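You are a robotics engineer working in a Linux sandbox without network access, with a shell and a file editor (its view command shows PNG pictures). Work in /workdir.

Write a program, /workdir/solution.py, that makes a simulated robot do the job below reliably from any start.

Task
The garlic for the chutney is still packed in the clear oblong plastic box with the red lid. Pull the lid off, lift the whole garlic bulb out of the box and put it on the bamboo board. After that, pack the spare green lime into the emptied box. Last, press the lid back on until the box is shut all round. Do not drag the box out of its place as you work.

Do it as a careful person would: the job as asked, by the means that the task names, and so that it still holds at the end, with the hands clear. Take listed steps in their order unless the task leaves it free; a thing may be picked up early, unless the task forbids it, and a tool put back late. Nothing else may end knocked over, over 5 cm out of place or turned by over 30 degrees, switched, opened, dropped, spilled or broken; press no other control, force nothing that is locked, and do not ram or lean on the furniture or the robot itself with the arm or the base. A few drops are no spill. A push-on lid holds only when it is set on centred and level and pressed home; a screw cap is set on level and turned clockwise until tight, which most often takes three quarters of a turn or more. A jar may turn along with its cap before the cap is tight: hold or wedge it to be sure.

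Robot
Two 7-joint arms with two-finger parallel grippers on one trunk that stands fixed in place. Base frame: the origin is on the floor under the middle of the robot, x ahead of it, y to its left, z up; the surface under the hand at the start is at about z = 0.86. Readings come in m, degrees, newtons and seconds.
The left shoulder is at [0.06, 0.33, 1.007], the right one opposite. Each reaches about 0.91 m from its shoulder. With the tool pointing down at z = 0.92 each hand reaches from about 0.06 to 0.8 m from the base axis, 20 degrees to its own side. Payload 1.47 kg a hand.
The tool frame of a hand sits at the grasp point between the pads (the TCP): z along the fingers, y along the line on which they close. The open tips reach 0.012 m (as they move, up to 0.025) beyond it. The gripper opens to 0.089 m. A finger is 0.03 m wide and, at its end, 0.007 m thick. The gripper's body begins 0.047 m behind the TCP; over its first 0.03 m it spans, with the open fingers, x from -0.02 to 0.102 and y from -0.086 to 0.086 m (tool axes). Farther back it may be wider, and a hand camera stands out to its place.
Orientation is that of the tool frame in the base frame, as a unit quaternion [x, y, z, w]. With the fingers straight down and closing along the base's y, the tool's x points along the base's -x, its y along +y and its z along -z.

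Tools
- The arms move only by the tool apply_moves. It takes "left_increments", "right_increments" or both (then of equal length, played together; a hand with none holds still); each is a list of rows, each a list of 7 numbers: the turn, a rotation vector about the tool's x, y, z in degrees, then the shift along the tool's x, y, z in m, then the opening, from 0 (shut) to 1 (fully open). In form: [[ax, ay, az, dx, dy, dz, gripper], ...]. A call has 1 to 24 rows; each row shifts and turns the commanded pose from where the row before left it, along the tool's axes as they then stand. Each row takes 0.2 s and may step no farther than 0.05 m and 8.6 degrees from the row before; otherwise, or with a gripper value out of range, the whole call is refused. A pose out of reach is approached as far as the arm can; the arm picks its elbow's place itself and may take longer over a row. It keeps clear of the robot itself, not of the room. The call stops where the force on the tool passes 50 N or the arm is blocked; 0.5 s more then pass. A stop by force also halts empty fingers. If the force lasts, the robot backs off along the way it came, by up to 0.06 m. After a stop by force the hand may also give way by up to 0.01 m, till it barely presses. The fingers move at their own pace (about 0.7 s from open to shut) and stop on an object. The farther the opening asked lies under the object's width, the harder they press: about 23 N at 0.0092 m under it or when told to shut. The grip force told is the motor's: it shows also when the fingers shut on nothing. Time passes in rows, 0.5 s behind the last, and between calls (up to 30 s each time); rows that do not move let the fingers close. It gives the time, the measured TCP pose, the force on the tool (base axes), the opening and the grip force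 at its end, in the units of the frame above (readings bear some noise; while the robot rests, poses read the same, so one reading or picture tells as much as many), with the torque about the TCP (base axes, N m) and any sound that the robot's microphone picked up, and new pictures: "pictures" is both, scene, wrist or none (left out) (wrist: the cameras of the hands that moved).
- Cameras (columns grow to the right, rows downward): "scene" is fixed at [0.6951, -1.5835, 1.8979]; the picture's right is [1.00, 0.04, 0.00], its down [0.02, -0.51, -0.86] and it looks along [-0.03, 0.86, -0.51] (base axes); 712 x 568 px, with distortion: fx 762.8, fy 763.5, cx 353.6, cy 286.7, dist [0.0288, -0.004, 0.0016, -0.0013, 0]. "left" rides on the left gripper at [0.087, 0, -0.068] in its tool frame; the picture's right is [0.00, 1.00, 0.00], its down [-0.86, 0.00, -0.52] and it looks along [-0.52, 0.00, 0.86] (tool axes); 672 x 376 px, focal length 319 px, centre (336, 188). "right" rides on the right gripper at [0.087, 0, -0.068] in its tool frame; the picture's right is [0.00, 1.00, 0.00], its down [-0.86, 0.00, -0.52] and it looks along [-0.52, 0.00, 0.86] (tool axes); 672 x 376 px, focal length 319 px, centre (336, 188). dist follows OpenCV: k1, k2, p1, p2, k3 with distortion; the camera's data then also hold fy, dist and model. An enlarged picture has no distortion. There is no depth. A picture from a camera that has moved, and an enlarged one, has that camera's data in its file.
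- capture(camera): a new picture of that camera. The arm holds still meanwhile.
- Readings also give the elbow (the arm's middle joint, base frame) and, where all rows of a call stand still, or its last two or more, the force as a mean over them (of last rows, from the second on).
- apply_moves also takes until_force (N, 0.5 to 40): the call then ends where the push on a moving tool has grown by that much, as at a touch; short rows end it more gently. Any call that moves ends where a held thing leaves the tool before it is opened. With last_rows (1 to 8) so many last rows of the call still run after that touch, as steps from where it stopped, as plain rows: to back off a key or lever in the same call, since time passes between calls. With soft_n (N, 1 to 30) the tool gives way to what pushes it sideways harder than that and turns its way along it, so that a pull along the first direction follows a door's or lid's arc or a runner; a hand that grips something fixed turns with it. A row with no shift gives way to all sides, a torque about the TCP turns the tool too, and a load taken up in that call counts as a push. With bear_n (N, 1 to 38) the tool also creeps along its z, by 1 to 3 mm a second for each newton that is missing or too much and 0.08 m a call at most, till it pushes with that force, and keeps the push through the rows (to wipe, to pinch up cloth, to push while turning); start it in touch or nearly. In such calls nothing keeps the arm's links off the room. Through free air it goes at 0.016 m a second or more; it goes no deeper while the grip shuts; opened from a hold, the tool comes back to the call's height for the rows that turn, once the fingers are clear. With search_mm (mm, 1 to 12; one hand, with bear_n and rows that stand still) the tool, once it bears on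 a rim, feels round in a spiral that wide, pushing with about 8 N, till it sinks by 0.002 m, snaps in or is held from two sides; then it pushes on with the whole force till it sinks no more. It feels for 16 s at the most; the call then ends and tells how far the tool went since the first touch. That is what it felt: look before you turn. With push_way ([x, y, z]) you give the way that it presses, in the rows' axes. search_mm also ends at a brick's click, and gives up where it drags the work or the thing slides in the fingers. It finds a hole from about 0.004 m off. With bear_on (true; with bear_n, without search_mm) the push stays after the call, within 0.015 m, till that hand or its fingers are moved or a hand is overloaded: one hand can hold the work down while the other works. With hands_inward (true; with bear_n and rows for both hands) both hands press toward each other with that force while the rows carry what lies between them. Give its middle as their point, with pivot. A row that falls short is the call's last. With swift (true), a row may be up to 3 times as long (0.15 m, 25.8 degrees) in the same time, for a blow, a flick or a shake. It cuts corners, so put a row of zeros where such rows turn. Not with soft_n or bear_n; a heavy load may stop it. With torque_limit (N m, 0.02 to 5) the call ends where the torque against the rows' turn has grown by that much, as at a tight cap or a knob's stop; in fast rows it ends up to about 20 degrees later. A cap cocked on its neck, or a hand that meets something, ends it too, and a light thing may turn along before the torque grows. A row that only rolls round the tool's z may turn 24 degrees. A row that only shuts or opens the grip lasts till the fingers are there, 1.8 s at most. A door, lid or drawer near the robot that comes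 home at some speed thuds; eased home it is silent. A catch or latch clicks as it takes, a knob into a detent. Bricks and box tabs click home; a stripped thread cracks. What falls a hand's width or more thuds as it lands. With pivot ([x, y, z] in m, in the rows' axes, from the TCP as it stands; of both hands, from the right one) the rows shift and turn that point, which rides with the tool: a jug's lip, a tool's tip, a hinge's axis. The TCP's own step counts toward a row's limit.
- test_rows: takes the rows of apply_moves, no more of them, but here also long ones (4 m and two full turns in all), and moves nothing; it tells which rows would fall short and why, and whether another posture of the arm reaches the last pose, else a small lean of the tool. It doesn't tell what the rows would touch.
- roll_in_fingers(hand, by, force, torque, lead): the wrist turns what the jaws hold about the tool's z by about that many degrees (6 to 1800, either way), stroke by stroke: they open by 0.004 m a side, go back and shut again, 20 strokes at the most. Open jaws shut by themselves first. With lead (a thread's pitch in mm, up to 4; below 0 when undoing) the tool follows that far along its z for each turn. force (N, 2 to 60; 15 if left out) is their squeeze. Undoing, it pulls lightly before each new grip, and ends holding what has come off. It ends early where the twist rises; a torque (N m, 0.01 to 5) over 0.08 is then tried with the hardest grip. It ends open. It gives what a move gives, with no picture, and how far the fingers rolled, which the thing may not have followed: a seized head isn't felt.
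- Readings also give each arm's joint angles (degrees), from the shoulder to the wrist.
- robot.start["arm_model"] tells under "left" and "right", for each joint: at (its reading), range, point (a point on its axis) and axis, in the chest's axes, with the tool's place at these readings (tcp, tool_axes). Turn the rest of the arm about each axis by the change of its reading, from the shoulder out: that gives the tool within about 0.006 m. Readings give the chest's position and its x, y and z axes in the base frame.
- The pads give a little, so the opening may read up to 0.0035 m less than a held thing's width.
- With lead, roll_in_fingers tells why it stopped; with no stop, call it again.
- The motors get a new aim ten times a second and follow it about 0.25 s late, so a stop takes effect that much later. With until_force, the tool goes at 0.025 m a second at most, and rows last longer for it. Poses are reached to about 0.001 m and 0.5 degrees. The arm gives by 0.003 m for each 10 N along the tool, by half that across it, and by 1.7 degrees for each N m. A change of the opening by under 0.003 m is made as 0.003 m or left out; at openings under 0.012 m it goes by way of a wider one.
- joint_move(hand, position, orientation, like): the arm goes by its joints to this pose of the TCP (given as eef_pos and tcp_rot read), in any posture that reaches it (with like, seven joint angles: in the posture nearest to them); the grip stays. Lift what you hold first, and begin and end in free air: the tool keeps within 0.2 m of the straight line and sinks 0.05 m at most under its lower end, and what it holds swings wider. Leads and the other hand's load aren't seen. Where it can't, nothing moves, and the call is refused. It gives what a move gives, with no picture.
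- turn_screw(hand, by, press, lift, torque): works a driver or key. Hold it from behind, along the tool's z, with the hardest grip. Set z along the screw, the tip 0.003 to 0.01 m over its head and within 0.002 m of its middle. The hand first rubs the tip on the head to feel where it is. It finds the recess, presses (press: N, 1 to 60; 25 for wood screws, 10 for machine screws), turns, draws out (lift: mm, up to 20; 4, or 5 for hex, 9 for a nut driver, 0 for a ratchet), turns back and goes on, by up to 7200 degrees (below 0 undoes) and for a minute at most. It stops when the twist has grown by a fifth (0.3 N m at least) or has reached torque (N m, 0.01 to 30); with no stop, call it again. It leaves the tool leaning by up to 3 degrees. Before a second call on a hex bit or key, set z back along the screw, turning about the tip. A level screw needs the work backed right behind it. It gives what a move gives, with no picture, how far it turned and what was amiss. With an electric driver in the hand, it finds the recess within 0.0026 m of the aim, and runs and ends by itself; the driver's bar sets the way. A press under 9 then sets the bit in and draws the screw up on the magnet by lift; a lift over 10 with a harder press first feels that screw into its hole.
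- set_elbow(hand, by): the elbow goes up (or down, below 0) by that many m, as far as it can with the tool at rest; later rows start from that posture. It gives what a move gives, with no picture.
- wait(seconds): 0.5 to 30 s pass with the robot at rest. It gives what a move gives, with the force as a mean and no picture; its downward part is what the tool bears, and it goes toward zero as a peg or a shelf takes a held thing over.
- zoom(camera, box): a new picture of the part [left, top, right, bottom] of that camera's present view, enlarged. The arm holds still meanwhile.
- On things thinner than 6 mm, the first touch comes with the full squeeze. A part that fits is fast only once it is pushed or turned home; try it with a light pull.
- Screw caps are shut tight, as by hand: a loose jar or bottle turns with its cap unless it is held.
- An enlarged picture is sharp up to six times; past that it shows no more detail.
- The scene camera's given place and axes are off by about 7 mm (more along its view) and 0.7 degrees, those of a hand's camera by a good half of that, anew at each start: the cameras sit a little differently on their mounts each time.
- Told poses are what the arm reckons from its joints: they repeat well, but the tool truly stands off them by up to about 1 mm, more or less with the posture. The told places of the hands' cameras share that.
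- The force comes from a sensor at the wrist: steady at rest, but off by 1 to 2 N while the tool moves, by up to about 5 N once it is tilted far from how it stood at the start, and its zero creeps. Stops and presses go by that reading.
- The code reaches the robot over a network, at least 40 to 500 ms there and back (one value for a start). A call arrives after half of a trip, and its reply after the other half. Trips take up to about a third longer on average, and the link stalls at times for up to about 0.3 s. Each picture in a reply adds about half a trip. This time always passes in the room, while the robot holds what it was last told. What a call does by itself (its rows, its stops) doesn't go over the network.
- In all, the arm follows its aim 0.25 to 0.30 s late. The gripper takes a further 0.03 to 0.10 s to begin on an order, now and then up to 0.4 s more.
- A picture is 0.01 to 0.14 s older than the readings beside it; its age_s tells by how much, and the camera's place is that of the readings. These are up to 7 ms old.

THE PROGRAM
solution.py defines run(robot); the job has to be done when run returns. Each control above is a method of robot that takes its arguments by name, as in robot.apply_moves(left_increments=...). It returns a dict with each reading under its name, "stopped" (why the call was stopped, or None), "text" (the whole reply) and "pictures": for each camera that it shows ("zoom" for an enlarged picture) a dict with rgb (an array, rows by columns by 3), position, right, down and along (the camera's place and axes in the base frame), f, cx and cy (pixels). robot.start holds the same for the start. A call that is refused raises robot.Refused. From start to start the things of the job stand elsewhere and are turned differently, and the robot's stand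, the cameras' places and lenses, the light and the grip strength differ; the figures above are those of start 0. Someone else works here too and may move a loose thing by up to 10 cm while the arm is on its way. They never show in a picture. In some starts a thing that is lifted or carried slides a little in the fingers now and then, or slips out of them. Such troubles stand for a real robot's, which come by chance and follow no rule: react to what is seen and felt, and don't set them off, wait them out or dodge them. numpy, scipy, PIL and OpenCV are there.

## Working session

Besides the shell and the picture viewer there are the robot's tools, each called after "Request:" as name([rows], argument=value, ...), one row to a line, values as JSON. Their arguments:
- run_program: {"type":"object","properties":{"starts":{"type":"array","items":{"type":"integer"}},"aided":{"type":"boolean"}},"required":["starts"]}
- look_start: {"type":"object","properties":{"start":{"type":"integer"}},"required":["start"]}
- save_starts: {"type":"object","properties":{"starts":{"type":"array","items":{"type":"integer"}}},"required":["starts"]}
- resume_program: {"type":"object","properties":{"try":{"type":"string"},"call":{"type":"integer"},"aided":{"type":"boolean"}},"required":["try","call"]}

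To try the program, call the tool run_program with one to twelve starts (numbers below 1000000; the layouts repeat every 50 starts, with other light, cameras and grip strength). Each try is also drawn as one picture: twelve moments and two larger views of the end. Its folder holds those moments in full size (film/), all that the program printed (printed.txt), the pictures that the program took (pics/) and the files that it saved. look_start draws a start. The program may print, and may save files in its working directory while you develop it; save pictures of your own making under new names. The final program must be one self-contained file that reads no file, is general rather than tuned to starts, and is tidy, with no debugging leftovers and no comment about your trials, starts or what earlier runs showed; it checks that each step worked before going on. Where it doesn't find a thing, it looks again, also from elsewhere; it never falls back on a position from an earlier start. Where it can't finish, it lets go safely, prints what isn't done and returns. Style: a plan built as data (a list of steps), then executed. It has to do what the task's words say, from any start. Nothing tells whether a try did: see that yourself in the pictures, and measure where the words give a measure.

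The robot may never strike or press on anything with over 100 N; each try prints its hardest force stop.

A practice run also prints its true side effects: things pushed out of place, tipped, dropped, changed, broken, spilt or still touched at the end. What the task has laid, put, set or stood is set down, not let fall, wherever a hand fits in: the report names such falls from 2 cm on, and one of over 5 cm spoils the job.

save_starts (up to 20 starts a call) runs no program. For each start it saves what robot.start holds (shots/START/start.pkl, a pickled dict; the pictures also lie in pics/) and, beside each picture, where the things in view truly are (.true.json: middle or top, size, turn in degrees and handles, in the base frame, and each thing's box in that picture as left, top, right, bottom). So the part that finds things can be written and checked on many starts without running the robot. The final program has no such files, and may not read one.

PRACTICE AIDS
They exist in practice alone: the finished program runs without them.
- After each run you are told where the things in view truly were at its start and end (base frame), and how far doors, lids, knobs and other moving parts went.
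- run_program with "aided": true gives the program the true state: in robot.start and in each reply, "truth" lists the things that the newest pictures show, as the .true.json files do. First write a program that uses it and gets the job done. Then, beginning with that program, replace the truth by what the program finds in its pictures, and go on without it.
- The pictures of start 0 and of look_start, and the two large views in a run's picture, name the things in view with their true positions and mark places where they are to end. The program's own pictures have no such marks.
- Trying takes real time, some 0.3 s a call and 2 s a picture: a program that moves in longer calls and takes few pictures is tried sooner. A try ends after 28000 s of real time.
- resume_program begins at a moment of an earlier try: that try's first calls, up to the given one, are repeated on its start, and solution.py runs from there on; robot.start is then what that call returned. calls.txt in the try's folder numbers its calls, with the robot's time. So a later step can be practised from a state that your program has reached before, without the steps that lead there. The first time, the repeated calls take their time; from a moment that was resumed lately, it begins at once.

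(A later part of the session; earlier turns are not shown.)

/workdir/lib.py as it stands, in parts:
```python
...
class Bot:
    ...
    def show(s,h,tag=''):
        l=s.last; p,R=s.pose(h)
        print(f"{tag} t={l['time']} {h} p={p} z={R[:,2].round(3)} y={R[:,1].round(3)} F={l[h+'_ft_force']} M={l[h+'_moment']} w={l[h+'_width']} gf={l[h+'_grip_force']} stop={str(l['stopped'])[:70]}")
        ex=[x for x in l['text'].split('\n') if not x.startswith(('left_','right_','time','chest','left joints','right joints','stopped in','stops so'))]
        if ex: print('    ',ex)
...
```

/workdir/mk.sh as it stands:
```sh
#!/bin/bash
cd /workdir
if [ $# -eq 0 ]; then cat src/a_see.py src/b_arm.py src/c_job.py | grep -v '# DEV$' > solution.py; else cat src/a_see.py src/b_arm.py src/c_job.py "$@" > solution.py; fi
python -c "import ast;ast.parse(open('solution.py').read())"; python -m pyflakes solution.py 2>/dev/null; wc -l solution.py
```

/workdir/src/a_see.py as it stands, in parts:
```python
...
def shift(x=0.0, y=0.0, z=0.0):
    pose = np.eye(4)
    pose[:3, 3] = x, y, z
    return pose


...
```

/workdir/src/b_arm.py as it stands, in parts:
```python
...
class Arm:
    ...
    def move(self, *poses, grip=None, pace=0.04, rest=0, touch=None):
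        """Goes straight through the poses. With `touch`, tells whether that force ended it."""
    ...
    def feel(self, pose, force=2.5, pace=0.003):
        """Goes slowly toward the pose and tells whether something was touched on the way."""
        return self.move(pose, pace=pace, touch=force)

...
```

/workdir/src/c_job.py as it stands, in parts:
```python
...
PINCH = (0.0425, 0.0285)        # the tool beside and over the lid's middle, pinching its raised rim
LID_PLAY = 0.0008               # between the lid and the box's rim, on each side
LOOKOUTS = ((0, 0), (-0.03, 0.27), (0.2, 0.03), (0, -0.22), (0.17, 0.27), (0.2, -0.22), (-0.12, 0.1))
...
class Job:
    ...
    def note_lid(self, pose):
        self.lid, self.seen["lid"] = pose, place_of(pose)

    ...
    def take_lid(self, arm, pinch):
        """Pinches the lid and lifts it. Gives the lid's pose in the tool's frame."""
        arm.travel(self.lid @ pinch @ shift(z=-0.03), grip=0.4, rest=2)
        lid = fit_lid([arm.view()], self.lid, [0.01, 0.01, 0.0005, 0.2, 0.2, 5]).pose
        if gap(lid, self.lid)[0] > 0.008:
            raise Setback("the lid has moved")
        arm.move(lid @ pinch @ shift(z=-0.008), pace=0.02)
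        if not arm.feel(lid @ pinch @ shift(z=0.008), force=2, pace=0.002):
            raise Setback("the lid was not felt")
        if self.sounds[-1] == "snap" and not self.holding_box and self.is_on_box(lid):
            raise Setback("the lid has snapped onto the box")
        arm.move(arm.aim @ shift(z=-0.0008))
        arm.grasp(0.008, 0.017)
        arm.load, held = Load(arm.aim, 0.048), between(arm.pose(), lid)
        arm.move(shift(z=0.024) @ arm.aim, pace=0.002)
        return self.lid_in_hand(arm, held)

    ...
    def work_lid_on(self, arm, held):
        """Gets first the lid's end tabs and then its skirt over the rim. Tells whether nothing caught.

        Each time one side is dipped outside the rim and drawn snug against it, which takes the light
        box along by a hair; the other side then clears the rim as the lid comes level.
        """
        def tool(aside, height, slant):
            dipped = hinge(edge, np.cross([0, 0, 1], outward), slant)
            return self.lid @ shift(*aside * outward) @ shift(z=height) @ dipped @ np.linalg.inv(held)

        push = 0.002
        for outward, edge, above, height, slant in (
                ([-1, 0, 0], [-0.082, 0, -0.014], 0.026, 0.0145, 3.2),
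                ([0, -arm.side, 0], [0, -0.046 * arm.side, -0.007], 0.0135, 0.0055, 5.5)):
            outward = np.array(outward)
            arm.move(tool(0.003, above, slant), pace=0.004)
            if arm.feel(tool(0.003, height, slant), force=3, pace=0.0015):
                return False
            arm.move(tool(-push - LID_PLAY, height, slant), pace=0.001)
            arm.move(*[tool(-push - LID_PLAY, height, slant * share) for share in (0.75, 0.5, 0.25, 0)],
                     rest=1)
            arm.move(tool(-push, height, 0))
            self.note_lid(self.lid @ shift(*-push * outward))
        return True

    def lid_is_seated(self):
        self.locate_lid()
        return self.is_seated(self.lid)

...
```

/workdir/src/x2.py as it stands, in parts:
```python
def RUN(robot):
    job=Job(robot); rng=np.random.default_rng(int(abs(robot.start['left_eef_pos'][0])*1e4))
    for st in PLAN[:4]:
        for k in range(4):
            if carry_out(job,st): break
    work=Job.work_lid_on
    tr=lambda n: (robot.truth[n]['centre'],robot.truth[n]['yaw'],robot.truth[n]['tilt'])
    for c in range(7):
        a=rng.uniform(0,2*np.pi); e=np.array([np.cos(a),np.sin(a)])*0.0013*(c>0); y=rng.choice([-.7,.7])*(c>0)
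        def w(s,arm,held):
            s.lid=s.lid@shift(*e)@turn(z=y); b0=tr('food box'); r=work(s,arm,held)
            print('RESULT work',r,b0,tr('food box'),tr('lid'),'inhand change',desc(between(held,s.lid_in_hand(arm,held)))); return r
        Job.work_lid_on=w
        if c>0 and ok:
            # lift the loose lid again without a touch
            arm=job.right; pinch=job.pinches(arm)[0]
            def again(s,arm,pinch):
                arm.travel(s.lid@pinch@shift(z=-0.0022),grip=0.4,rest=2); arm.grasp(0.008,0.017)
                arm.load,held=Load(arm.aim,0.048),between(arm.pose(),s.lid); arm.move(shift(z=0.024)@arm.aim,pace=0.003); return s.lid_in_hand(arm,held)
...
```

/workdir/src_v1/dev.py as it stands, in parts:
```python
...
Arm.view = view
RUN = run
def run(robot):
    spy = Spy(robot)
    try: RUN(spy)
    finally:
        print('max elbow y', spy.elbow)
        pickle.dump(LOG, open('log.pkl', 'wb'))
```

View /workdir/m.png

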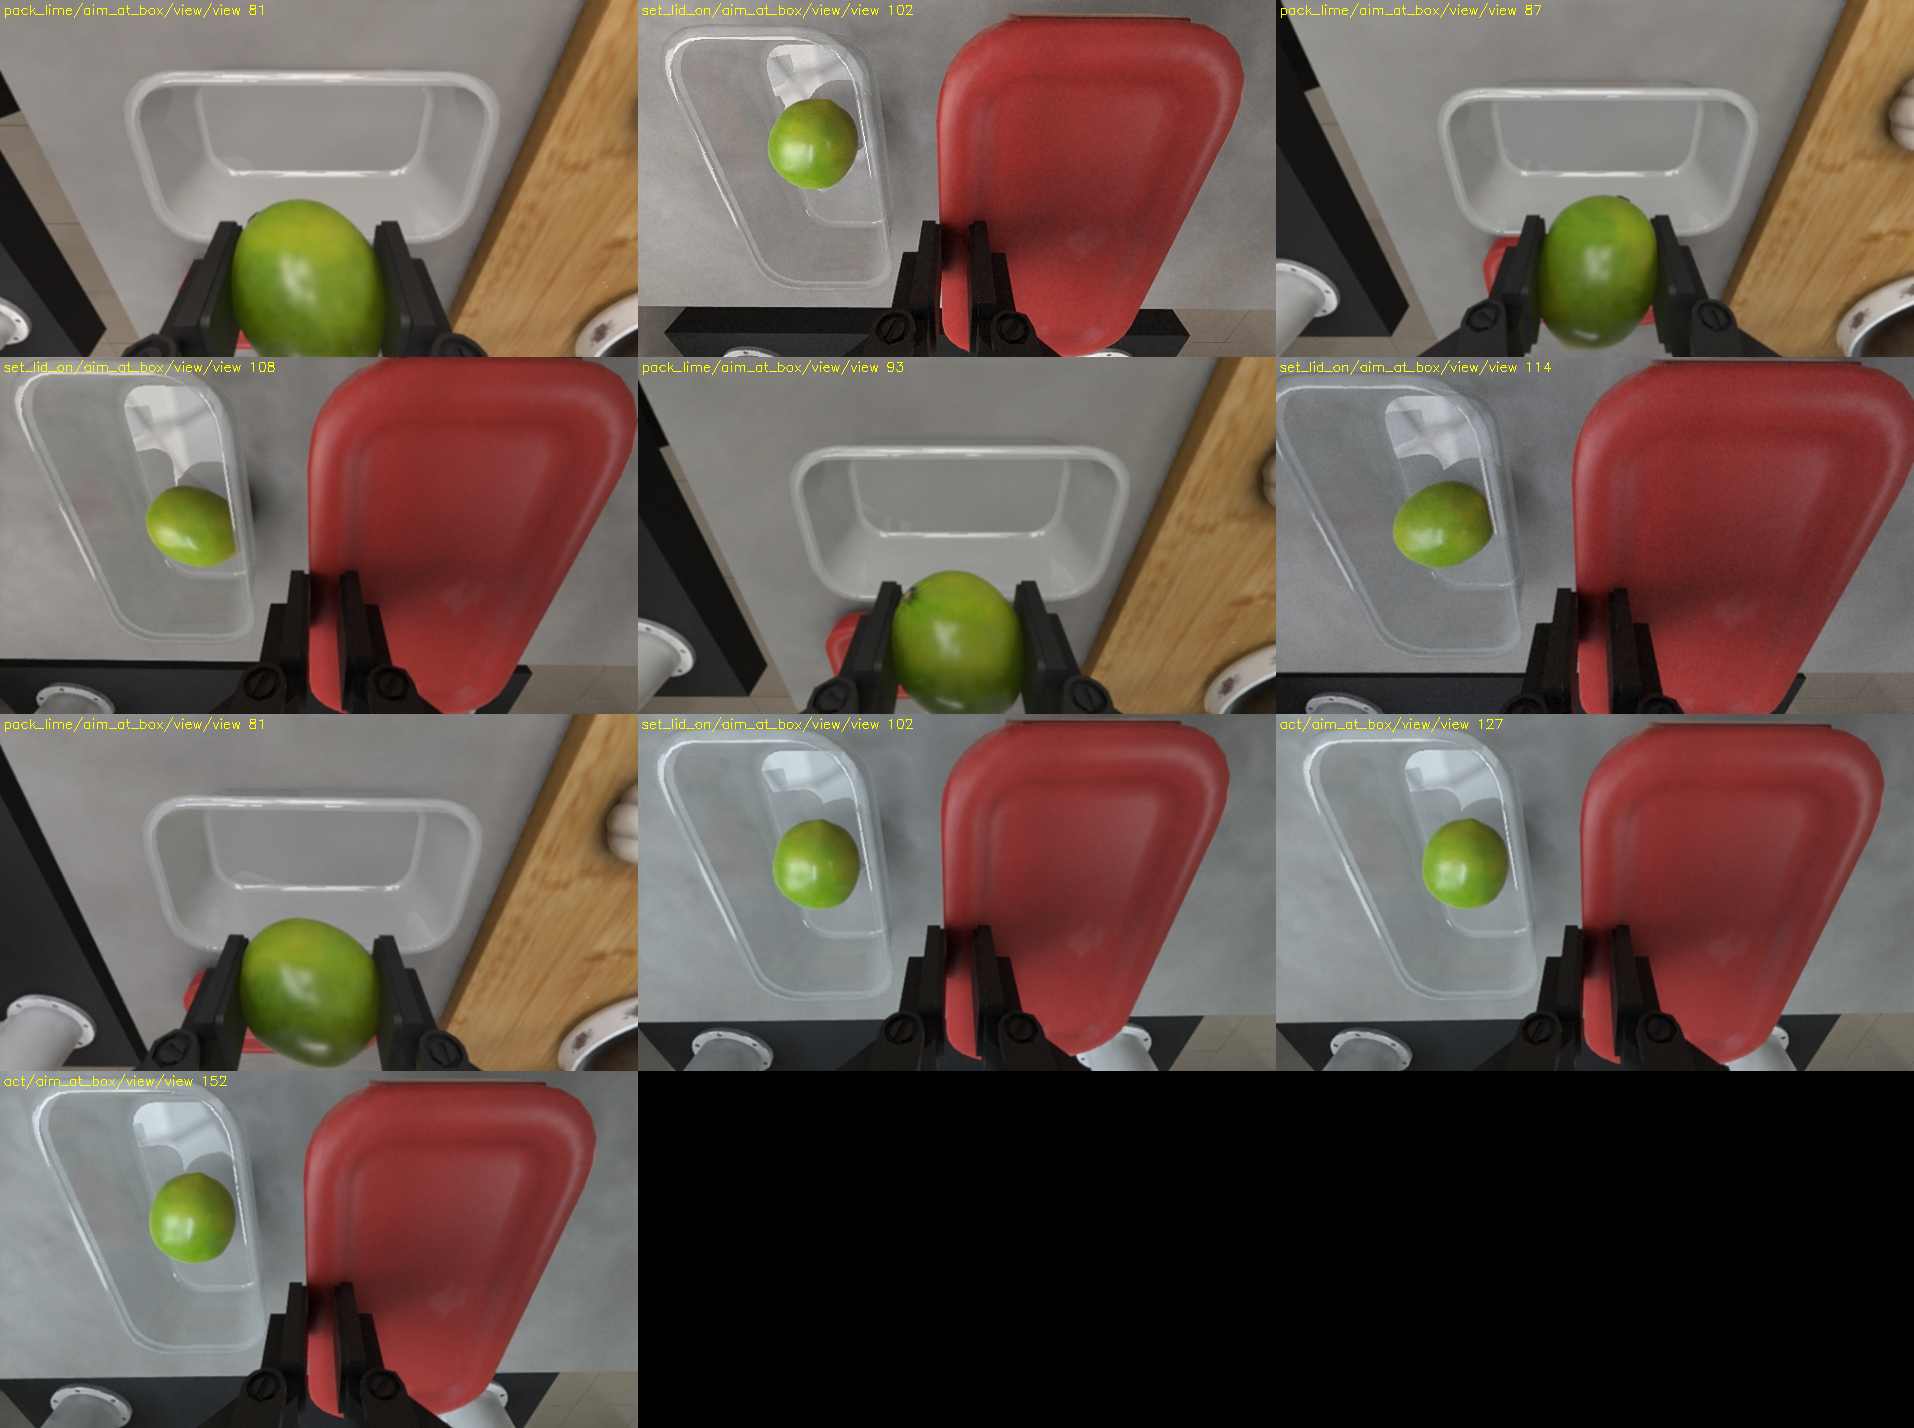

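```bash
cd /workdir && python - <<'E'
c=open('src/c_job.py').read()
old=c[c.index('        push = 0.002\n'):c.index('    def lid_is_seated')]
c=c.replace(old,'''        for outward, edge, above, height, slant in (
                (np.array([-1, 0, 0]), [-0.082, 0, -0.014], 0.026, 0.0145, 3.2),
                (np.array([0, -arm.side, 0]), [0, -0.046 * arm.side, -0.005], 0.0135, 0.0055, 5.5)):
            arm.move(tool(0.003, above, slant), pace=0.004)
            if arm.feel(tool(0.003, height, slant), force=3, pace=0.0015):
                return False
            arm.move(tool(-0.002, height, slant), pace=0.001)
            arm.move(*[tool(-0.002, height, slant * share) for share in (0.75, 0.5, 0.25, 0)], rest=1)
            self.note_lid(self.lid @ shift(*(LID_PLAY - 0.002) * outward))
        return True

''').replace('LID_PLAY = 0.0008','LID_PLAY = 0.0005').replace('arm.aim @ shift(z=-0.0008)','arm.aim @ shift(z=-0.0005)')
open('src/c_job.py','w').write(c)
x=open('src/x2.py').read().replace('shift(z=-0.0022)','shift(z=-0.0005)').replace('range(7)','range(6)').replace('*0.0013*(c>0)','*0.0013').replace("rng.choice([-.7,.7])*(c>0)","rng.choice([-.7,.7])")
open('src/x2.py','w').write(x)
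d=open('src/dev.py').read()
d=d.replace("""    finally:
        print('max elbow y', spy.elbow)""","""    finally:
        print('.' * 1500)
        print('max elbow y', spy.elbow, '\\n'.join(KEY))""").replace("RUN = run\n","""RUN = run
KEY = []
_print = print
def print(*a, **k):
    s = ' '.join(map(str, a))
    if s.startswith(('Not yet', 'NOT', 'While', 'Looking', 'RESULT seat', 'RESULT press', 'RESULT ends')): KEY.append(s[:150])
    _print(*a, **k)
""")
open('src/dev.py','w').write(d)
E
./mk.sh src/dev.py src/x2.py
```

```text
1106 solution.py
```

Request:
run_program(starts=[4,8,19,28], aided=true)

```text
start 4: the program ran to its end; ended at 383 s after 154 calls; force stops 0; side effects: none; picture: runs/017_start4/film.png
truly, at the start (base frame, m): food box middle [0.53, -0.02, 0.89], turned 0.0 degrees; garlic bulb middle [0.529, -0.021, 0.89], turned -90.0 degrees; bamboo board middle [0.813, -0.165, 0.869], turned -94.0 degrees; lime middle [0.583, 0.367, 0.884]; food box top [0.53, -0.02, 0.864], turned 0.0 degrees; lid middle [0.53, -0.02, 0.919], turned 0.0 degrees
truly, at the end (base frame, m): food box middle [0.53, -0.021, 0.89], turned 0.0 degrees; garlic bulb middle [0.728, 0.008, 0.904], turned 153.0 degrees; bamboo board middle [0.813, -0.165, 0.869], turned -94.0 degrees; lime middle [0.537, -0.021, 0.887]; food box top [0.53, -0.021, 0.864], turned 0.0 degrees; lid middle [0.531, -0.021, 0.921], turned 0.0 degrees; small steel bowl middle [0.68, 0.385, 0.88], turned -90.0 degrees; garlic clove middle [0.688, 0.229, 0.87], turned 126.0 degrees; garlic clove middle [0.682, 0.192, 0.87], turned -142.0 degrees; small steel plate middle [0.71, 0.205, 0.868], turned -90.0 degrees; garlic clove middle [0.725, 0.23, 0.87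], turned 94.0 degrees; garlic clove middle [0.714, 0.173, 0.87], turned -90.0 degrees; garlic clove middle [0.74, 0.199, 0.87], turned 2.0 degrees; small steel bowl middle [0.77, 0.33, 0.88], turned -90.0 degrees; tempering pan middle [0.762, -0.219, 0.917], turned -90.0 degrees
truly, parts that move: top left counter drawer slides from 0 (shut) to 705 (open) mm: 0 at the start, 0 to 0 on the way, 0 at the end
e/park/swing l p=[0.4201, 0.2901, 1.1301] hd=0.0 tl=10.2 F=[-0.9, -1.2, -0.1] w=0.0888 ey=0.38  
   152 t=381.6 find_box/search/look_at/travel r p=[0.483, -0.2379, 1.1057] hd=0.5 tl=23.1 F=[-0.1, -0.4, -0.3] w=0.0888 ey=-0.37  
      box [ 0.5283 -0.0102  0.86  ] [0.   0.   0.54] (1.39, 0.84)
Not yet done: set the lid on the box (the box was not where it had been)
   154 t=383.2 withdraw/let_go/park/swing r p=[0.4206, -0.2902, 1.1299] hd=0.0 tl=10.3 F=[0.0, -0.2, -0.1] w=0.0888 ey=-0.38  
RESULT seat [ 1.  -0.8] 0.7 False ([0.531, -0.021, 0.921], 0.0, 0) [ 0.0014 -0.0089  0.0015] [ 0.75  0.13 -0.71] snap
............................................................................................................................................................................................................................................................................................................................................................................................................................................................................................................................................................................................................................................................................................................................................................................................................................................................................................................................................................................................................................................................................................................................................................................................................................................................................................................................................................................................................................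................................................................................................................................
max elbow y 0.379 Not yet done: pull the lid off (the lid has snapped onto the box)
RESULT seat [-0.9  0.9] 0.7 True ([0.53, -0.022, 0.921], 0.0, 0) [-0.0003 -0.0016  0.0015] [0.75 0.14 0.79] pop
Not yet done: set the lid on the box (the box was not where it had been)
RESULT seat [ 1.  -0.8] 0.7 False ([0.531, -0.021, 0.921], 0.0, 0) [ 0.0014 -0.0089  0.0015] [ 0.75  0.13 -0.71] snap

start 8: the program ran to its end; ended at 300 s after 150 calls; force stops 0; side effects: none; picture: runs/017_start8/film.png
truly, at the start (base frame, m): food box middle [0.38, 0.03, 0.89], turned 0.0 degrees; garlic bulb middle [0.379, 0.029, 0.89], turned -90.0 degrees; bamboo board middle [0.663, -0.115, 0.869], turned -94.0 degrees; lime middle [0.402, 0.496, 0.884]; food box top [0.38, 0.03, 0.864], turned 0.0 degrees; lid middle [0.38, 0.03, 0.919], turned 0.0 degrees; garlic clove middle [0.532, 0.242, 0.87], turned -142.0 degrees; garlic clove middle [0.538, 0.279, 0.87], turned 126.0 degrees; garlic clove middle [0.564, 0.223, 0.87], turned -90.0 degrees; small steel plate middle [0.56, 0.255, 0.868], turned -90.0 degrees; garlic clove middle [0.575, 0.281, 0.87], turned 94.0 degrees; garlic clove middle [0.59, 0.249, 0.87], turned 2.0 degrees; tempering pan middle [0.612, -0.169, 0.917], turned -90.0 degrees; small steel bowl middle [0.53, 0.435, 0.88], turned -90.0 degrees; steel spoon middle [0.677, -0.2, 0.93], turned -84.0 degrees
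truly, at the end (base frame, m): food box middle [0.384, 0.024, 0.89], turned -3.0 degrees; garlic bulb middle [0.573, 0.059, 0.904], turned 153.0 degrees; bamboo board middle [0.663, -0.115, 0.869], turned -94.0 degrees; lime middle [0.374, 0.021, 0.887]; food box top [0.384, 0.024, 0.864], turned -3.0 degrees; garlic clove middle [0.538, 0.279, 0.87], turned 126.0 degrees; garlic clove middle [0.532, 0.242, 0.87], turned -142.0 degrees; small steel plate middle [0.56, 0.255, 0.868], turned -90.0 degrees; garlic clove middle [0.575, 0.281, 0.87], turned 94.0 degrees; garlic clove middle [0.564, 0.223, 0.87], turned -90.0 degrees; small steel bowl middle [0.53, 0.435, 0.88], turned -90.0 degrees; garlic clove middle [0.59, 0.249, 0.87], turned 2.0 degrees; small steel bowl middle [0.62, 0.38, 0.88], turned -90.0 degrees; lid middle [0.384, 0.025, 0.921], turned -3.0 degrees; tempering pan middle [0.612, -0.169, 0.917], turned -90.0 degrees; steel spoon middle [0.677, -0.2, 0.93], turned -84.0 degrees
rch/look_at/travel l p=[0.3995, 0.0262, 1.1095] hd=0.1 tl=8.4 F=[-0.3, 0.2, 0.0] w=0.0888 ey=0.32  
      box [0.3814 0.0287 0.86  ] [ 0.    0.   -2.71] (0.61, 0.82)
Not yet done: set the lid on the box (the box was not where it had been)
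   150 t=299.7 withdraw/let_go/park/swing l p=[0.4196, 0.291, 1.13] hd=0.3 tl=10.0 F=[-0.4, 0.0, 0.4] w=0.0888 ey=0.38  
RESULT seat [-1.2 -0.6] 0.7 False ([0.384, 0.025, 0.921], -3.0, 0) [ 0.0033 -0.0037  0.0011] [-0.07  0.06  0.26] snap
............................................................................................................................................................................................................................................................................................................................................................................................................................................................................................................................................................................................................................................................................................................................................................................................................................................................................................................................................................................................................................................................................................................................................................................................................................................................................................................................................................................................................................................................................................................................................................
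max elbow y 0.4291 Not yet done: set the lid on the box (the load slipped out of the right hand)
RESULT seat [ 0.2 -1.3] 0.7 False ([0.343, -0.106, 0.878], -3.0, 0) [-0.0243 -0.1554 -0.0408] [-0.04 -0.07 -0.55] pop
RESULT seat [0.5 1.2] -0.7 True ([0.384, 0.028, 0.921], -2.0, 0) [ 0.0026 -0.0013  0.0011] [-0.07  0.06 -0.74] pop
Not yet done: set the lid on the box (the box was not where it had been)
RESULT seat [-1.2 -0.6] 0.7 False ([0.384, 0.025, 0.921], -3.0, 0) [ 0.0033 -0.0037  0.0011] [-0.07  0.06  0.26] snap

start 19: the program ran to its end; ended at 418 s after 140 calls; force stops 0; side effects: none; picture: runs/017_start19/film.png
truly, at the start (base frame, m): food box middle [0.43, -0.02, 0.89], turned 0.0 degrees; garlic bulb middle [0.429, -0.021, 0.89], turned -90.0 degrees; bamboo board middle [0.713, -0.165, 0.869], turned -94.0 degrees; lime middle [0.407, 0.451, 0.884]; lid middle [0.43, -0.02, 0.919], turned 0.0 degrees; garlic clove middle [0.582, 0.192, 0.87], turned -142.0 degrees; garlic clove middle [0.588, 0.229, 0.87], turned 126.0 degrees; garlic clove middle [0.614, 0.173, 0.87], turned -90.0 degrees; small steel plate middle [0.61, 0.205, 0.868], turned -90.0 degrees; tempering pan middle [0.662, -0.219, 0.917], turned -90.0 degrees; garlic clove middle [0.625, 0.231, 0.87], turned 94.0 degrees; garlic clove middle [0.64, 0.199, 0.87], turned 2.0 degrees
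truly, at the end (base frame, m): food box middle [0.431, -0.024, 0.89], turned -2.0 degrees; garlic bulb middle [0.622, 0.011, 0.904], turned 152.0 degrees; bamboo board middle [0.713, -0.165, 0.869], turned -94.0 degrees; lime middle [0.423, -0.022, 0.887]; food box top [0.431, -0.024, 0.864], turned -2.0 degrees; small steel bowl middle [0.58, 0.385, 0.88], turned -90.0 degrees; garlic clove middle [0.588, 0.229, 0.87], turned 126.0 degrees; garlic clove middle [0.582, 0.192, 0.87], turned -142.0 degrees; garlic clove middle [0.625, 0.231, 0.87], turned 94.0 degrees; small steel plate middle [0.61, 0.205, 0.868], turned -90.0 degrees; lid middle [0.431, -0.024, 0.921], turned -2.0 degrees; garlic clove middle [0.614, 0.173, 0.87], turned -90.0 degrees; garlic clove middle [0.64, 0.199, 0.87], turned 2.0 degrees; small steel bowl middle [0.67, 0.33, 0.88], turned -90.0 degrees; tempering pan middle [0.662, -0.219, 0.917], turned -90.0 degrees; steel spoon middle [0.727, -0.25, 0.93], turned -84.0 degrees
 ey=0.29  
      box None (0.3, 0.19)
   137 t=413.3 arm_for/alone/park/swing l p=[0.4199, 0.2903, 1.1298] hd=0.1 tl=9.9 F=[0.6, 0.4, 0.1] w=0.0887 ey=0.38  
   138 t=415.1 find_box/search/look_at/travel r p=[0.4264, -0.2409, 1.1098] hd=-0.1 tl=12.8 F=[0.3, 0.3, 0.3] w=0.0887 ey=-0.37  
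      box [ 0.4264 -0.0181  0.86  ] [ 0.    0.   -2.79] (1.42, 0.81)
Not yet done: set the lid on the box (the box was not where it had been)
   140 t=417.4 withdraw/let_go/park/swing r p=[0.4195, -0.2902, 1.1298] hd=-0.1 tl=10.3 F=[0.3, 0.7, -0.3] w=0.0887 ey=-0.38  
RESULT seat [ 1.  -0.8] 0.7 False ([0.431, -0.024, 0.921], -2.0, 0) [ 0.0021 -0.0051  0.0014] [0.11 0.16 1.11] snap
............................................................................................................................................................................................................................................................................................................................................................................................................................................................................................................................................................................................................................................................................................................................................................................................................................................................................................................................................................................................................................................................................................................................................................................................................................................................................................................................................................................................................................................................................................................................................................
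max elbow y 0.3789 RESULT seat [-0.8  1. ] -0.7 True ([0.431, -0.023, 0.921], -2.0, 0) [ 0.0004 -0.0016  0.0014] [ 0.11  0.16 -0.89] pop
Not yet done: set the lid on the box (the box was not where it had been)
RESULT seat [ 1.  -0.8] 0.7 False ([0.431, -0.024, 0.921], -2.0, 0) [ 0.0021 -0.0051  0.0014] [0.11 0.16 1.11] snap

start 28: the program ran to its end; ended at 451 s after 198 calls; force stops 0; side effects: none; picture: runs/017_start28/film.png
truly, at the start (base frame, m): food box middle [0.53, 0.03, 0.89], turned 0.0 degrees; garlic bulb middle [0.529, 0.029, 0.89], turned -90.0 degrees; bamboo board middle [0.813, -0.115, 0.869], turned -94.0 degrees; lime middle [0.409, 0.255, 0.884]; food box top [0.53, 0.03, 0.864], turned 0.0 degrees; lid middle [0.53, 0.03, 0.919], turned 0.0 degrees
truly, at the end (base frame, m): food box middle [0.532, 0.028, 0.89], turned 0.0 degrees; garlic bulb middle [0.726, 0.06, 0.904], turned 157.0 degrees; bamboo board middle [0.813, -0.115, 0.869], turned -94.0 degrees; lime middle [0.53, 0.028, 0.888]; food box top [0.532, 0.028, 0.864], turned 0.0 degrees; lid middle [0.532, 0.028, 0.919], turned 0.0 degrees; garlic clove middle [0.682, 0.242, 0.87], turned -142.0 degrees; garlic clove middle [0.688, 0.279, 0.87], turned 126.0 degrees; small steel bowl middle [0.68, 0.435, 0.88], turned -90.0 degrees; small steel plate middle [0.71, 0.255, 0.868], turned -90.0 degrees; garlic clove middle [0.714, 0.223, 0.87], turned -90.0 degrees; garlic clove middle [0.725, 0.281, 0.87], turned 94.0 degrees; garlic clove middle [0.74, 0.249, 0.87], turned 2.0 degrees; small steel bowl middle [0.77, 0.38, 0.88], turned -90.0 degrees
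truly, parts that move: top left counter drawer slides from 0 (shut) to 705 (open) mm: 0 at the start, 0 to 0 on the way, 0 at the end
 the lid on the box (the box was not where it had been)
   198 t=450.5 withdraw/let_go/park/swing r p=[0.42, -0.2906, 1.1304] hd=-0.3 tl=10.3 F=[-0.2, 0.2, 0.9] w=0.0887 ey=-0.37  
RESULT seat [ 1.2 -0.4] -0.7 False ([0.532, 0.028, 0.919], 0.0, 0) [ 0.0024 -0.0075  0.0013] [ 0.55  0.2  -0.01] snap
............................................................................................................................................................................................................................................................................................................................................................................................................................................................................................................................................................................................................................................................................................................................................................................................................................................................................................................................................................................................................................................................................................................................................................................................................................................................................................................................................................................................................................................................................................................................................................
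max elbow y 0.3781 Not yet done: set the lid on the box (the load slipped out of the right hand)
RESULT seat [ 1.2 -0.5] 0.7 False ([0.511, -0.112, 0.878], 1.0, 0) [-0.022  -0.1552 -0.0407] [0.68 0.29 0.22] pop
Not yet done: set the lid on the box (the load slipped out of the right hand)
RESULT seat [ 1.1 -0.7] 0.7 False ([0.53, 0.054, 0.924], 3.0, 13) [ 0.0011 -0.0007  0.    ] [0.  0.  0.7] pop
RESULT seat [1.3 0. ] 0.7 True ([0.532, 0.028, 0.921], 0.0, 0) [ 0.0024 -0.0018  0.0013] [0.55 0.2  0.24] pop
Not yet done: set the lid on the box (the box was not where it had been)
RESULT seat [ 1.2 -0.4] -0.7 False ([0.532, 0.028, 0.919], 0.0, 0) [ 0.0024 -0.0075  0.0013] [ 0.55  0.2  -0.01] snap
```

```bash
cd /workdir && cat > show.sh <<'E'
#!/bin/bash
# show.sh run pattern before after
grep -n -B${3:-8} -A${4:-4} -E "$2" runs/$1/printed.txt | grep -v '\.\.\.\.\.\.' | sed -e 's/stopped in row \([0-9]*\) ([a-z]* hand): the force on the tool changed by as much as was asked; the/F\1/' -e 's/ey=[-0-9.]*//' | cut -c1-${5:-200}
E
chmod +x show.sh; ./show.sh 017_start4 "Not yet done: pull" 12 6 | head -40; ./show.sh 017_start4 "act/again/travel" 0 30 | head -50
```

```text
15-      lid [ 0.5293 -0.0212  0.9195] [0.   0.   0.02] [0.11, 0.13, 0.12]
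16-Done: find the box
17-    17 t=36.2 locate_lid/sight_lid/alone/park l p=[0.5241, -0.0088, 1.0393] hd=-80.1 tl=5.0 F=[-0.2, -0.3, 0.1] w=0.0888   
18-    18 t=38.1 sight_lid/alone/park/swing l p=[0.4199, 0.2907, 1.1304] hd=0.1 tl=10.2 F=[-0.4, -0.3, 0.2] w=0.0888   
19-    19 t=40.7 locate_lid/sight_lid/look_at/travel r p=[0.4797, -0.021, 1.0744] hd=-0.0 tl=23.1 F=[-0.6, -0.3, -0.5] w=0.0888   
20-    21 t=43.6 open_box/locate_lid/look_at/travel r p=[0.5273, -0.0244, 1.0536] hd=70.0 tl=4.9 F=[-0.1, -0.1, -0.2] w=0.0888   
21-      lid [ 0.5305 -0.0172  0.9204] [1.87 0.14 0.24] [0.15, 0.09]
22-    23 t=46.8 lid_spot/free_spot/look_at/travel r p=[0.4683, -0.1765, 1.1076] hd=0.2 tl=20.6 F=[-0.1, 0.0, -0.1] w=0.0888   
23-    25 t=49.3 open_box/move_lid_aside/take_lid/travel r p=[0.5301, 0.0235, 0.9801] hd=0.3 tl=1.7 F=[-0.2, 0.0, -0.1] w=0.0357   
24-      lid [ 0.5303 -0.0172  0.9207] [1.79 0.13 0.42] [0.19]
25-    27 t=50.5 open_box/move_lid_aside/take_lid r p=[0.53, 0.0245, 0.9587] hd=0.3 tl=1.7 F=[0.0, 0.1, -0.1] w=0.0357   
26-    28 t=52.5 open_box/move_lid_aside/take_lid/feel r p=[0.5301, 0.0243, 0.9492] hd=0.3 tl=1.7 F=[-0.2, -0.2, 0.6] w=0.0357  STOP F7  
27:Not yet done: pull the lid off (the lid has snapped onto the box)
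28-    29 t=53.9 withdraw/let_go/release r p=[0.5301, 0.0243, 0.9492] hd=0.3 tl=1.7 F=[0.0, -0.2, 0.0] w=0.0515   
29-    30 t=55.5 withdraw/let_go/release r p=[0.5298, 0.0227, 1.0096] hd=0.3 tl=1.7 F=[0.0, 0.1, -0.1] w=0.0515   
30-    31 t=56.3 withdraw/let_go/park r p=[0.5292, 0.0222, 1.039] hd=0.3 tl=1.7 F=[0.0, 0.3, -0.4] w=0.0515   
31-    32 t=58.9 withdraw/let_go/park/swing r p=[0.42, -0.2896, 1.1307] hd=-0.1 tl=10.0 F=[-0.1, -0.1, -0.2] w=0.0515   
32-    33 t=62.3 locate_lid/sight_lid/look_at/travel r p=[0.4816, -0.0174, 1.0745] hd=-0.1 tl=23.1 F=[-0.3, 0.0, -0.1] w=0.0888   
33-    35 t=65.3 open_box/locate_lid/look_at/travel r p=[0.5272, -0.0255, 1.0536] hd=70.0 tl=5.0 F=[-0.1, 0.0, 0.1] w=0.0888   
--
191-      box None (0.53, 0.85)
192-   147 t=314.9 find_box/search/look_at/travel l p=[0.4156, 0.0825, 1.1101] hd=0.0 tl=11.0 F=[-0.6, -1.0, -0.6] w=0.0888   
193-      box None (0.45, 0.28)
194-   149 t=347.2 find_box/search/look_at/travel l p=[0.6018, 0.0117, 1.0746] hd=-0.4 tl=42.9 F=[-1.4, -1.3, -0.3] w=0.0888   
195-      box None (0.34, 0.24)
196-   151 t=379.1 arm_for/alone/park/swing l p=[0.4201, 0.2901, 1.1301] hd=0.0 tl=10.2 F=[-0.9, -1.2, -0.1] w=0.0888   
197-   152 t=381.6 find_box/search/look_at/travel r p=[0.483, -0.2379, 1.1057] hd=0.5 tl=23.1 F=[-0.1, -0.4, -0.3] w=0.0888   
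198-      box [ 0.5283 -0.0102  0.86  ] [0.   0.   0.54] (1.39, 0.84)
199-Not yet done: set the lid on the box (the box was not where it had been)
200-   154 t=383.2 withdraw/let_go/park/swing r p=[0.4206, -0.2902, 1.1299] hd=0.0 tl=10.3 F=[0.0, -0.2, -0.1] w=0.0888   
201-RESULT seat [ 1.  -0.8] 0.7 False ([0.531, -0.021, 0.921], 0.0, 0) [ 0.0014 -0.0089  0.0015] [ 0.75  0.13 -0.71] snap
203:max elbow y 0.379 Not yet done: pull the lid off (the lid has snapped onto the box)
204-RESULT seat [-0.9  0.9] 0.7 True ([0.53, -0.022, 0.921], 0.0, 0) [-0.0003 -0.0016  0.0015] [0.75 0.14 0.79] pop
205-Not yet done: set the lid on the box (the box was not where it had been)
206-RESULT seat [ 1.  -0.8] 0.7 False ([0.531, -0.021, 0.921], 0.0, 0) [ 0.0014 -0.0089  0.0015] [ 0.75  0.13 -0.71] snap
164:   134 t=233.4 act/again/travel r p=[0.5291, 0.0233, 0.9503] hd=0.1 tl=0.5 F=[0.1, -0.4, -0.2] w=0.0357   ['heard: snap']
165-      TRUE lime [0.536, -0.025, 0.887] -> [0.537, -0.024, 0.887] None None
166-   135 t=235.0 act/again/grasp r p=[0.5292, 0.0232, 0.9505] hd=0.1 tl=0.5 F=[0.2, -0.7, 0.3] w=0.012   
167-      TRUE lime [0.537, -0.024, 0.887] -> [0.537, -0.02, 0.887] None None
168-      TRUE lid [0.53, -0.021, 0.921] -> [0.531, -0.02, 0.921] 0.0 0
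169-   136 t=237.2 act/again r p=[0.5291, 0.0231, 0.9746] hd=0.1 tl=0.6 F=[0.2, -0.5, -2.0] w=0.012   
170-      TRUE food box [0.53, -0.02, 0.89] -> [0.53, -0.02, 0.914] 0.0 0
171-      TRUE lime [0.537, -0.02, 0.887] -> [0.537, -0.02, 0.911] None None
172-      TRUE lid [0.531, -0.02, 0.921] -> [0.53, -0.02, 0.945] 0.0 0
173-      lid [ 0.5311 -0.0171  0.9448] [-0.23  0.41  0.13] [0.09]
174-   138 t=239.9 act/aim_at_box/travel r p=[0.5287, -0.1021, 0.9854] hd=-0.6 tl=0.2 F=[0.3, -0.4, -2.1] w=0.012   
175-      TRUE food box [0.53, -0.02, 0.914] -> [0.529, -0.146, 0.926] -1.0 1
176-      TRUE lime [0.537, -0.02, 0.911] -> [0.536, -0.147, 0.923] None None
177-      TRUE lid [0.53, -0.02, 0.945] -> [0.529, -0.146, 0.956] -1.0 1
178-      box None (0.2, 0.21)
179-   140 t=271.8 aim_at_box/let_go/set_down/travel r p=[0.5296, 0.0231, 0.9818] hd=0.1 tl=0.9 F=[0.5, -0.4, -1.7] w=0.012   
180-      TRUE food box [0.529, -0.146, 0.926] -> [0.531, -0.02, 0.921] 0.0 1
181-      TRUE lime [0.536, -0.147, 0.923] -> [0.537, -0.02, 0.918] None None
182-      TRUE lid [0.529, -0.146, 0.956] -> [0.531, -0.02, 0.951] 0.0 1
183-   141 t=274.3 aim_at_box/let_go/set_down/feel r p=[0.5294, 0.0221, 0.951] hd=0.2 tl=0.6 F=[0.1, -0.4, -2.0] w=0.012  STOP F10 
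184-      TRUE food box [0.531, -0.02, 0.921] -> [0.53, -0.021, 0.891] 0.0 0
185-      TRUE lime [0.537, -0.02, 0.918] -> [0.537, -0.021, 0.888] None None
186-      TRUE lid [0.531, -0.02, 0.951] -> [0.53, -0.021, 0.921] 0.0 0
187-   142 t=275.7 aim_at_box/let_go/set_down/release r p=[0.5295, 0.0223, 0.9514] hd=0.2 tl=0.6 F=[0.0, -0.4, -0.4] w=0.0221   
188-   143 t=277.8 aim_at_box/let_go/set_down/release r p=[0.5288, 0.0214, 1.0519] hd=0.2 tl=0.6 F=[0.1, -0.3, -0.3] w=0.0221   
189-   144 t=280.4 aim_at_box/let_go/park/swing r p=[0.421, -0.2895, 1.1306] hd=-0.4 tl=9.9 F=[0.2, -0.3, -0.5] w=0.0221   
190-   145 t=283.0 find_box/search/look_at/travel l p=[0.4836, -0.0175, 1.1058] hd=0.1 tl=23.0 F=[-0.4, -0.7, 0.0] w=0.0888   
191-      box None (0.53, 0.85)
192-   147 t=314.9 find_box/search/look_at/travel l p=[0.4156, 0.0825, 1.1101] hd=0.0 tl=11.0 F=[-0.6, -1.0, -0.6] w=0.0888   
193-      box None (0.45, 0.28)
194-   149 t=347.2 find_box/search/look_at/travel l p=[0.6018, 0.0117, 1.0746] hd=-0.4 tl=42.9 F=[-1.4, -1.3, -0.3] w=0.0888   
```

```bash
cd /workdir && ./show.sh 017_start28 "Not yet done: set the lid on the box \(the load" 22 3 | head -60; ./show.sh 017_start8 "Not yet done: set the lid on the box \(the load" 14 3 | head -20
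```

```text
95-      TRUE lime [0.53, 0.029, 0.965] -> [0.531, 0.029, 0.888] None None
96-    84 t=162.6 pack_lime/set_down/release l p=[0.5315, 0.0305, 0.8931] hd=89.7 tl=0.0 F=[0.1, 0.2, -0.2] w=0.0577   
97-    85 t=164.7 pack_lime/set_down/release l p=[0.5314, 0.0301, 0.9922] hd=89.5 tl=0.0 F=[-0.1, 0.5, 0.1] w=0.0577   
98-    86 t=168.2 lime_is_in_box/search/look_at/travel l p=[0.4846, 0.032, 1.1057] hd=0.2 tl=23.4 F=[-0.1, 0.6, -0.4] w=0.0887   
99-      box [0.5316 0.0294 0.86  ] [ 0.    0.   -0.31] (1.37, 0.93)
100-      ball lime [0.5316 0.029  0.888 ]
101-Done: pack the lime into the box
102-    88 t=170.5 sight_lid/alone/park/swing l p=[0.4198, 0.2903, 1.1294] hd=0.0 tl=10.0 F=[0.1, 0.3, 0.1] w=0.0887   
103-    89 t=172.5 locate_lid/sight_lid/look_at/travel r p=[0.4654, -0.1249, 1.0353] hd=0.0 tl=20.5 F=[-0.2, 0.3, 0.9] w=0.0887   
104-    91 t=175.7 set_lid_on/locate_lid/look_at/travel r p=[0.5045, -0.1328, 1.0126] hd=70.0 tl=5.1 F=[0.2, 0.2, 0.9] w=0.0887   
105-      lid [ 0.5087 -0.1258  0.8788] [ 0.68  0.29 -0.09] [0.14, 0.07]
106-    93 t=179.3 set_lid_on/take_lid/travel r p=[0.508, -0.0837, 0.9371] hd=0.1 tl=0.7 F=[-0.1, 0.1, 0.8] w=0.0357   
107-      lid [ 0.5089 -0.1257  0.8785] [0.65 0.21 0.06] [0.19]
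108-    95 t=180.7 set_lid_on/take_lid r p=[0.5083, -0.0836, 0.9148] hd=0.1 tl=0.7 F=[0.2, 0.4, 0.9] w=0.0357   
109-    96 t=182.6 set_lid_on/take_lid/feel r p=[0.5087, -0.0834, 0.9083] hd=0.1 tl=0.7 F=[0.0, 0.1, 1.6] w=0.0357  STOP F6  
110-    97 t=183.4 set_lid_on/take_lid r p=[0.5087, -0.0834, 0.9083] hd=0.1 tl=0.7 F=[-0.2, 0.0, 1.1] w=0.0357   
111-    98 t=185.1 set_lid_on/take_lid/grasp r p=[0.5078, -0.0835, 0.9089] hd=0.1 tl=0.6 F=[0.5, -0.2, 2.8] w=0.0119   
112-    99 t=188.2 set_lid_on/take_lid r p=[0.5082, -0.0837, 0.9325] hd=0.1 tl=0.7 F=[0.0, 0.3, 0.4] w=0.0119   
113-      TRUE lid [0.506, -0.126, 0.878] -> [0.506, -0.126, 0.902] 0.0 0
114-      lid [ 0.5092 -0.1269  0.9017] [0.35 0.32 0.24] [0.17]
115-   101 t=189.7 set_lid_on/aim_at_box/travel r p=[0.5224, -0.066, 0.9848] hd=0.0 tl=0.3 F=[0.2, 0.0, 0.8] w=0.0  STOP stopped in row 4 (right hand): the held thing left the tool; the commanded pose
116-      TRUE lid [0.506, -0.126, 0.902] -> [0.511, -0.112, 0.878] 1.0 0
117:Not yet done: set the lid on the box (the load slipped out of the right hand)
118-   102 t=190.6 withdraw/let_go r p=[0.5223, -0.0659, 0.9908] hd=0.0 tl=0.4 F=[0.2, 0.2, 0.5] w=0.0   
119-   103 t=192.1 withdraw/let_go/release r p=[0.5222, -0.0659, 0.9907] hd=0.0 tl=0.3 F=[0.3, 0.4, 0.7] w=0.0081   
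120-   104 t=193.7 withdraw/let_go/release r p=[0.5221, -0.0659, 1.0509] hd=0.0 tl=0.3 F=[-0.1, 0.1, 0.7] w=0.0081   
--
122-RESULT seat [ 1.2 -0.5] 0.7 False ([0.511, -0.112, 0.878], 1.0, 0) [-0.022  -0.1552 -0.0407] [0.68 0.29 0.22] pop
123-   106 t=199.0 locate_lid/sight_lid/look_at/travel r p=[0.4667, -0.1263, 1.0359] hd=-0.2 tl=21.0 F=[0.2, 0.2, 0.9] w=0.0884   
124-   108 t=202.1 set_lid_on/locate_lid/look_at/travel r p=[0.5113, -0.1215, 1.0127] hd=69.9 tl=5.1 F=[0.3, 0.1, 0.6] w=0.0884   
125-      lid [ 0.514  -0.113   0.8789] [0.81 0.24 1.46] [0.15, 0.07]
126-   110 t=205.8 set_lid_on/take_lid/travel r p=[0.5127, -0.0723, 0.9381] hd=1.4 tl=0.8 F=[0.2, 0.2, 0.6] w=0.0351   
127-      lid [ 0.5142 -0.1129  0.8787] [0.8  0.2  1.57] [0.16]
128-   112 t=207.2 set_lid_on/take_lid r p=[0.5137, -0.0719, 0.9159] hd=1.4 tl=0.8 F=[0.4, 0.1, 0.8] w=0.0351   
129-   113 t=209.0 set_lid_on/take_lid/feel r p=[0.5132, -0.072, 0.9081] hd=1.4 tl=0.8 F=[0.2, 0.2, 1.2] w=0.0351  STOP F6  
130-   114 t=209.8 set_lid_on/take_lid r p=[0.5133, -0.072, 0.9082] hd=1.4 tl=0.8 F=[0.2, -0.1, 1.3] w=0.0351   
131-   115 t=211.5 set_lid_on/take_lid/grasp r p=[0.5133, -0.0722, 0.909] hd=1.4 tl=0.7 F=[0.1, 0.4, 1.7] w=0.0119   
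132-      TRUE lid [0.511, -0.112, 0.878] -> [0.512, -0.115, 0.879] 1.0 0
133-   116 t=214.6 set_lid_on/take_lid r p=[0.5132, -0.0723, 0.9328] hd=1.4 tl=0.8 F=[0.5, 0.3, 0.3] w=0.0119   
134-      TRUE lid [0.512, -0.115, 0.879] -> [0.512, -0.115, 0.9] 1.0 2
135-      lid [ 0.5146 -0.1152  0.9005] [2.46 0.38 1.57] [0.19]
136-   118 t=216.6 set_lid_on/aim_at_box/travel r p=[0.5311, -0.0562, 0.9857] hd=-0.1 tl=0.4 F=[0.4, 0.4, 0.2] w=0.0119   
137-      TRUE lid [0.512, -0.115, 0.9] -> [0.529, -0.099, 0.953] 0.0 2
138-      box [0.5326 0.0286 0.86  ] [ 0.    0.   -0.56] (0.97, 0.74)
139-   120 t=219.4 set_lid_on/travel r p=[0.533, 0.0722, 0.9827] hd=-0.5 tl=1.7 F=[0.2, 0.2, 0.7] w=0.0116   
140-      TRUE lid [0.529, -0.099, 0.953] -> [0.53, 0.029, 0.949] -1.0 2
141-      lid [0.5334 0.0283 0.9499] [ 3.06  0.45 -0.9 ] [0.17]
142-   122 t=220.7 set_lid_on/work_lid_on r p=[0.5274, 0.0724, 0.9811] hd=0.5 tl=6.0 F=[-0.2, 0.4, 0.7] w=0.0  STOP stopped in row 2 (right hand): the held thing left the tool; the commanded pose is n
143-      TRUE lid [0.53, 0.029, 0.949] -> [0.53, 0.054, 0.924] 3.0 13
144:Not yet done: set the lid on the box (the load slipped out of the right hand)
145-   123 t=221.6 withdraw/let_go r p=[0.5273, 0.0727, 0.9876] hd=0.5 tl=6.0 F=[0.2, 0.3, 0.8] w=0.0   
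146-   124 t=223.1 withdraw/let_go/release r p=[0.5274, 0.0726, 0.9866] hd=0.5 tl=6.0 F=[0.2, 0.2, 0.9] w=0.0081   
147-   125 t=224.7 withdraw/let_go/release r p=[0.5226, 0.0777, 1.0461] hd=0.5 tl=6.0 F=[0.2, 0.5, 0.8] w=0.0081   
--
236-      TRUE lid [0.528, -0.099, 0.955] -> [0.532, 0.027, 0.951] 0.0 1
237-   185 t=349.7 aim_at_box/let_go/set_down/feel r p=[0.535, 0.0701, 0.9505] hd=-0.1 tl=0.7 F=[-0.2, 0.5, -0.6] w=0.0119  STOP F10 
238-      TRUE food box [0.532, 0.027, 0.922] -> [0.532, 0.028, 0.89] 0.0 0
239-      TRUE lime [0.53, 0.027, 0.919] -> [0.53, 0.028, 0.888] None None
240-      TRUE lid [0.532, 0.027, 0.951] -> [0.532, 0.027, 0.92] 0.0 0
241-   186 t=351.1 aim_at_box/let_go/set_down/release r p=[0.5351, 0.07, 0.9506] hd=-0.1 tl=0.7 F=[-0.2, 0.7, 1.1] w=0.022   
105-    91 t=177.4 set_lid_on/locate_lid/look_at/travel r p=[0.3488, -0.1323, 1.012] hd=70.0 tl=4.8 F=[0.2, 0.0, -0.2] w=0.0888   
106-      lid [ 0.3538 -0.1248  0.8787] [-0.04 -0.07 -1.51] [0.18, 0.19]
107-    93 t=181.2 set_lid_on/take_lid/travel r p=[0.3546, -0.0823, 0.9367] hd=-1.3 tl=0.3 F=[0.1, -0.2, -0.3] w=0.0351   
108-      lid [ 0.3533 -0.1246  0.8785] [-0.01 -0.01 -1.48] [0.16]
109-    95 t=182.6 set_lid_on/take_lid r p=[0.3543, -0.0823, 0.9143] hd=-1.3 tl=0.3 F=[0.0, 0.4, 0.1] w=0.0351   
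110-    96 t=184.5 set_lid_on/take_lid/feel r p=[0.354, -0.0821, 0.9074] hd=-1.3 tl=0.3 F=[0.2, 0.1, 0.4] w=0.0351  STOP F6  
111-    97 t=185.4 set_lid_on/take_lid r p=[0.354, -0.0821, 0.9075] hd=-1.1 tl=0.3 F=[0.2, 0.2, 0.3] w=0.0351   
112-    98 t=187.1 set_lid_on/take_lid/grasp r p=[0.3544, -0.0816, 0.9081] hd=-1.1 tl=0.4 F=[0.5, 0.5, 2.0] w=0.012   
113-      TRUE lid [0.353, -0.122, 0.878] -> [0.353, -0.125, 0.879] -1.0 0
114-    99 t=190.2 set_lid_on/take_lid r p=[0.3536, -0.0825, 0.9316] hd=-1.3 tl=0.3 F=[0.1, 0.0, -0.6] w=0.012   
115-      TRUE lid [0.353, -0.125, 0.879] -> [0.352, -0.125, 0.902] -1.0 0
116-      lid [ 0.3527 -0.1276  0.9023] [-0.12  0.09 -1.71] [0.18]
117-   101 t=192.1 set_lid_on/aim_at_box/travel r p=[0.3703, -0.0653, 0.984] hd=-1.3 tl=0.3 F=[0.1, 0.2, -0.4] w=0.0  STOP stopped in row 5 (right hand): the held thing left the tool; the commanded po
118-      TRUE lid [0.352, -0.125, 0.902] -> [0.343, -0.106, 0.878] -3.0 0
119:Not yet done: set the lid on the box (the load slipped out of the right hand)
120-   102 t=193.0 withdraw/let_go r p=[0.3702, -0.0647, 0.9908] hd=-1.1 tl=0.2 F=[0.3, -0.1, -0.2] w=0.0   
121-   103 t=194.5 withdraw/let_go/release r p=[0.3706, -0.0649, 0.9908] hd=-1.1 tl=0.2 F=[0.3, 0.1, -0.1] w=0.0081   
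122-   104 t=196.2 withdraw/let_go/release r p=[0.3704, -0.0652, 1.0504] hd=-1.1 tl=0.2 F=[0.0, -0.1, -0.2] w=0.0081   
--
191-      TRUE lid [0.377, -0.102, 0.955] -> [0.384, 0.025, 0.952] -3.0 0
```

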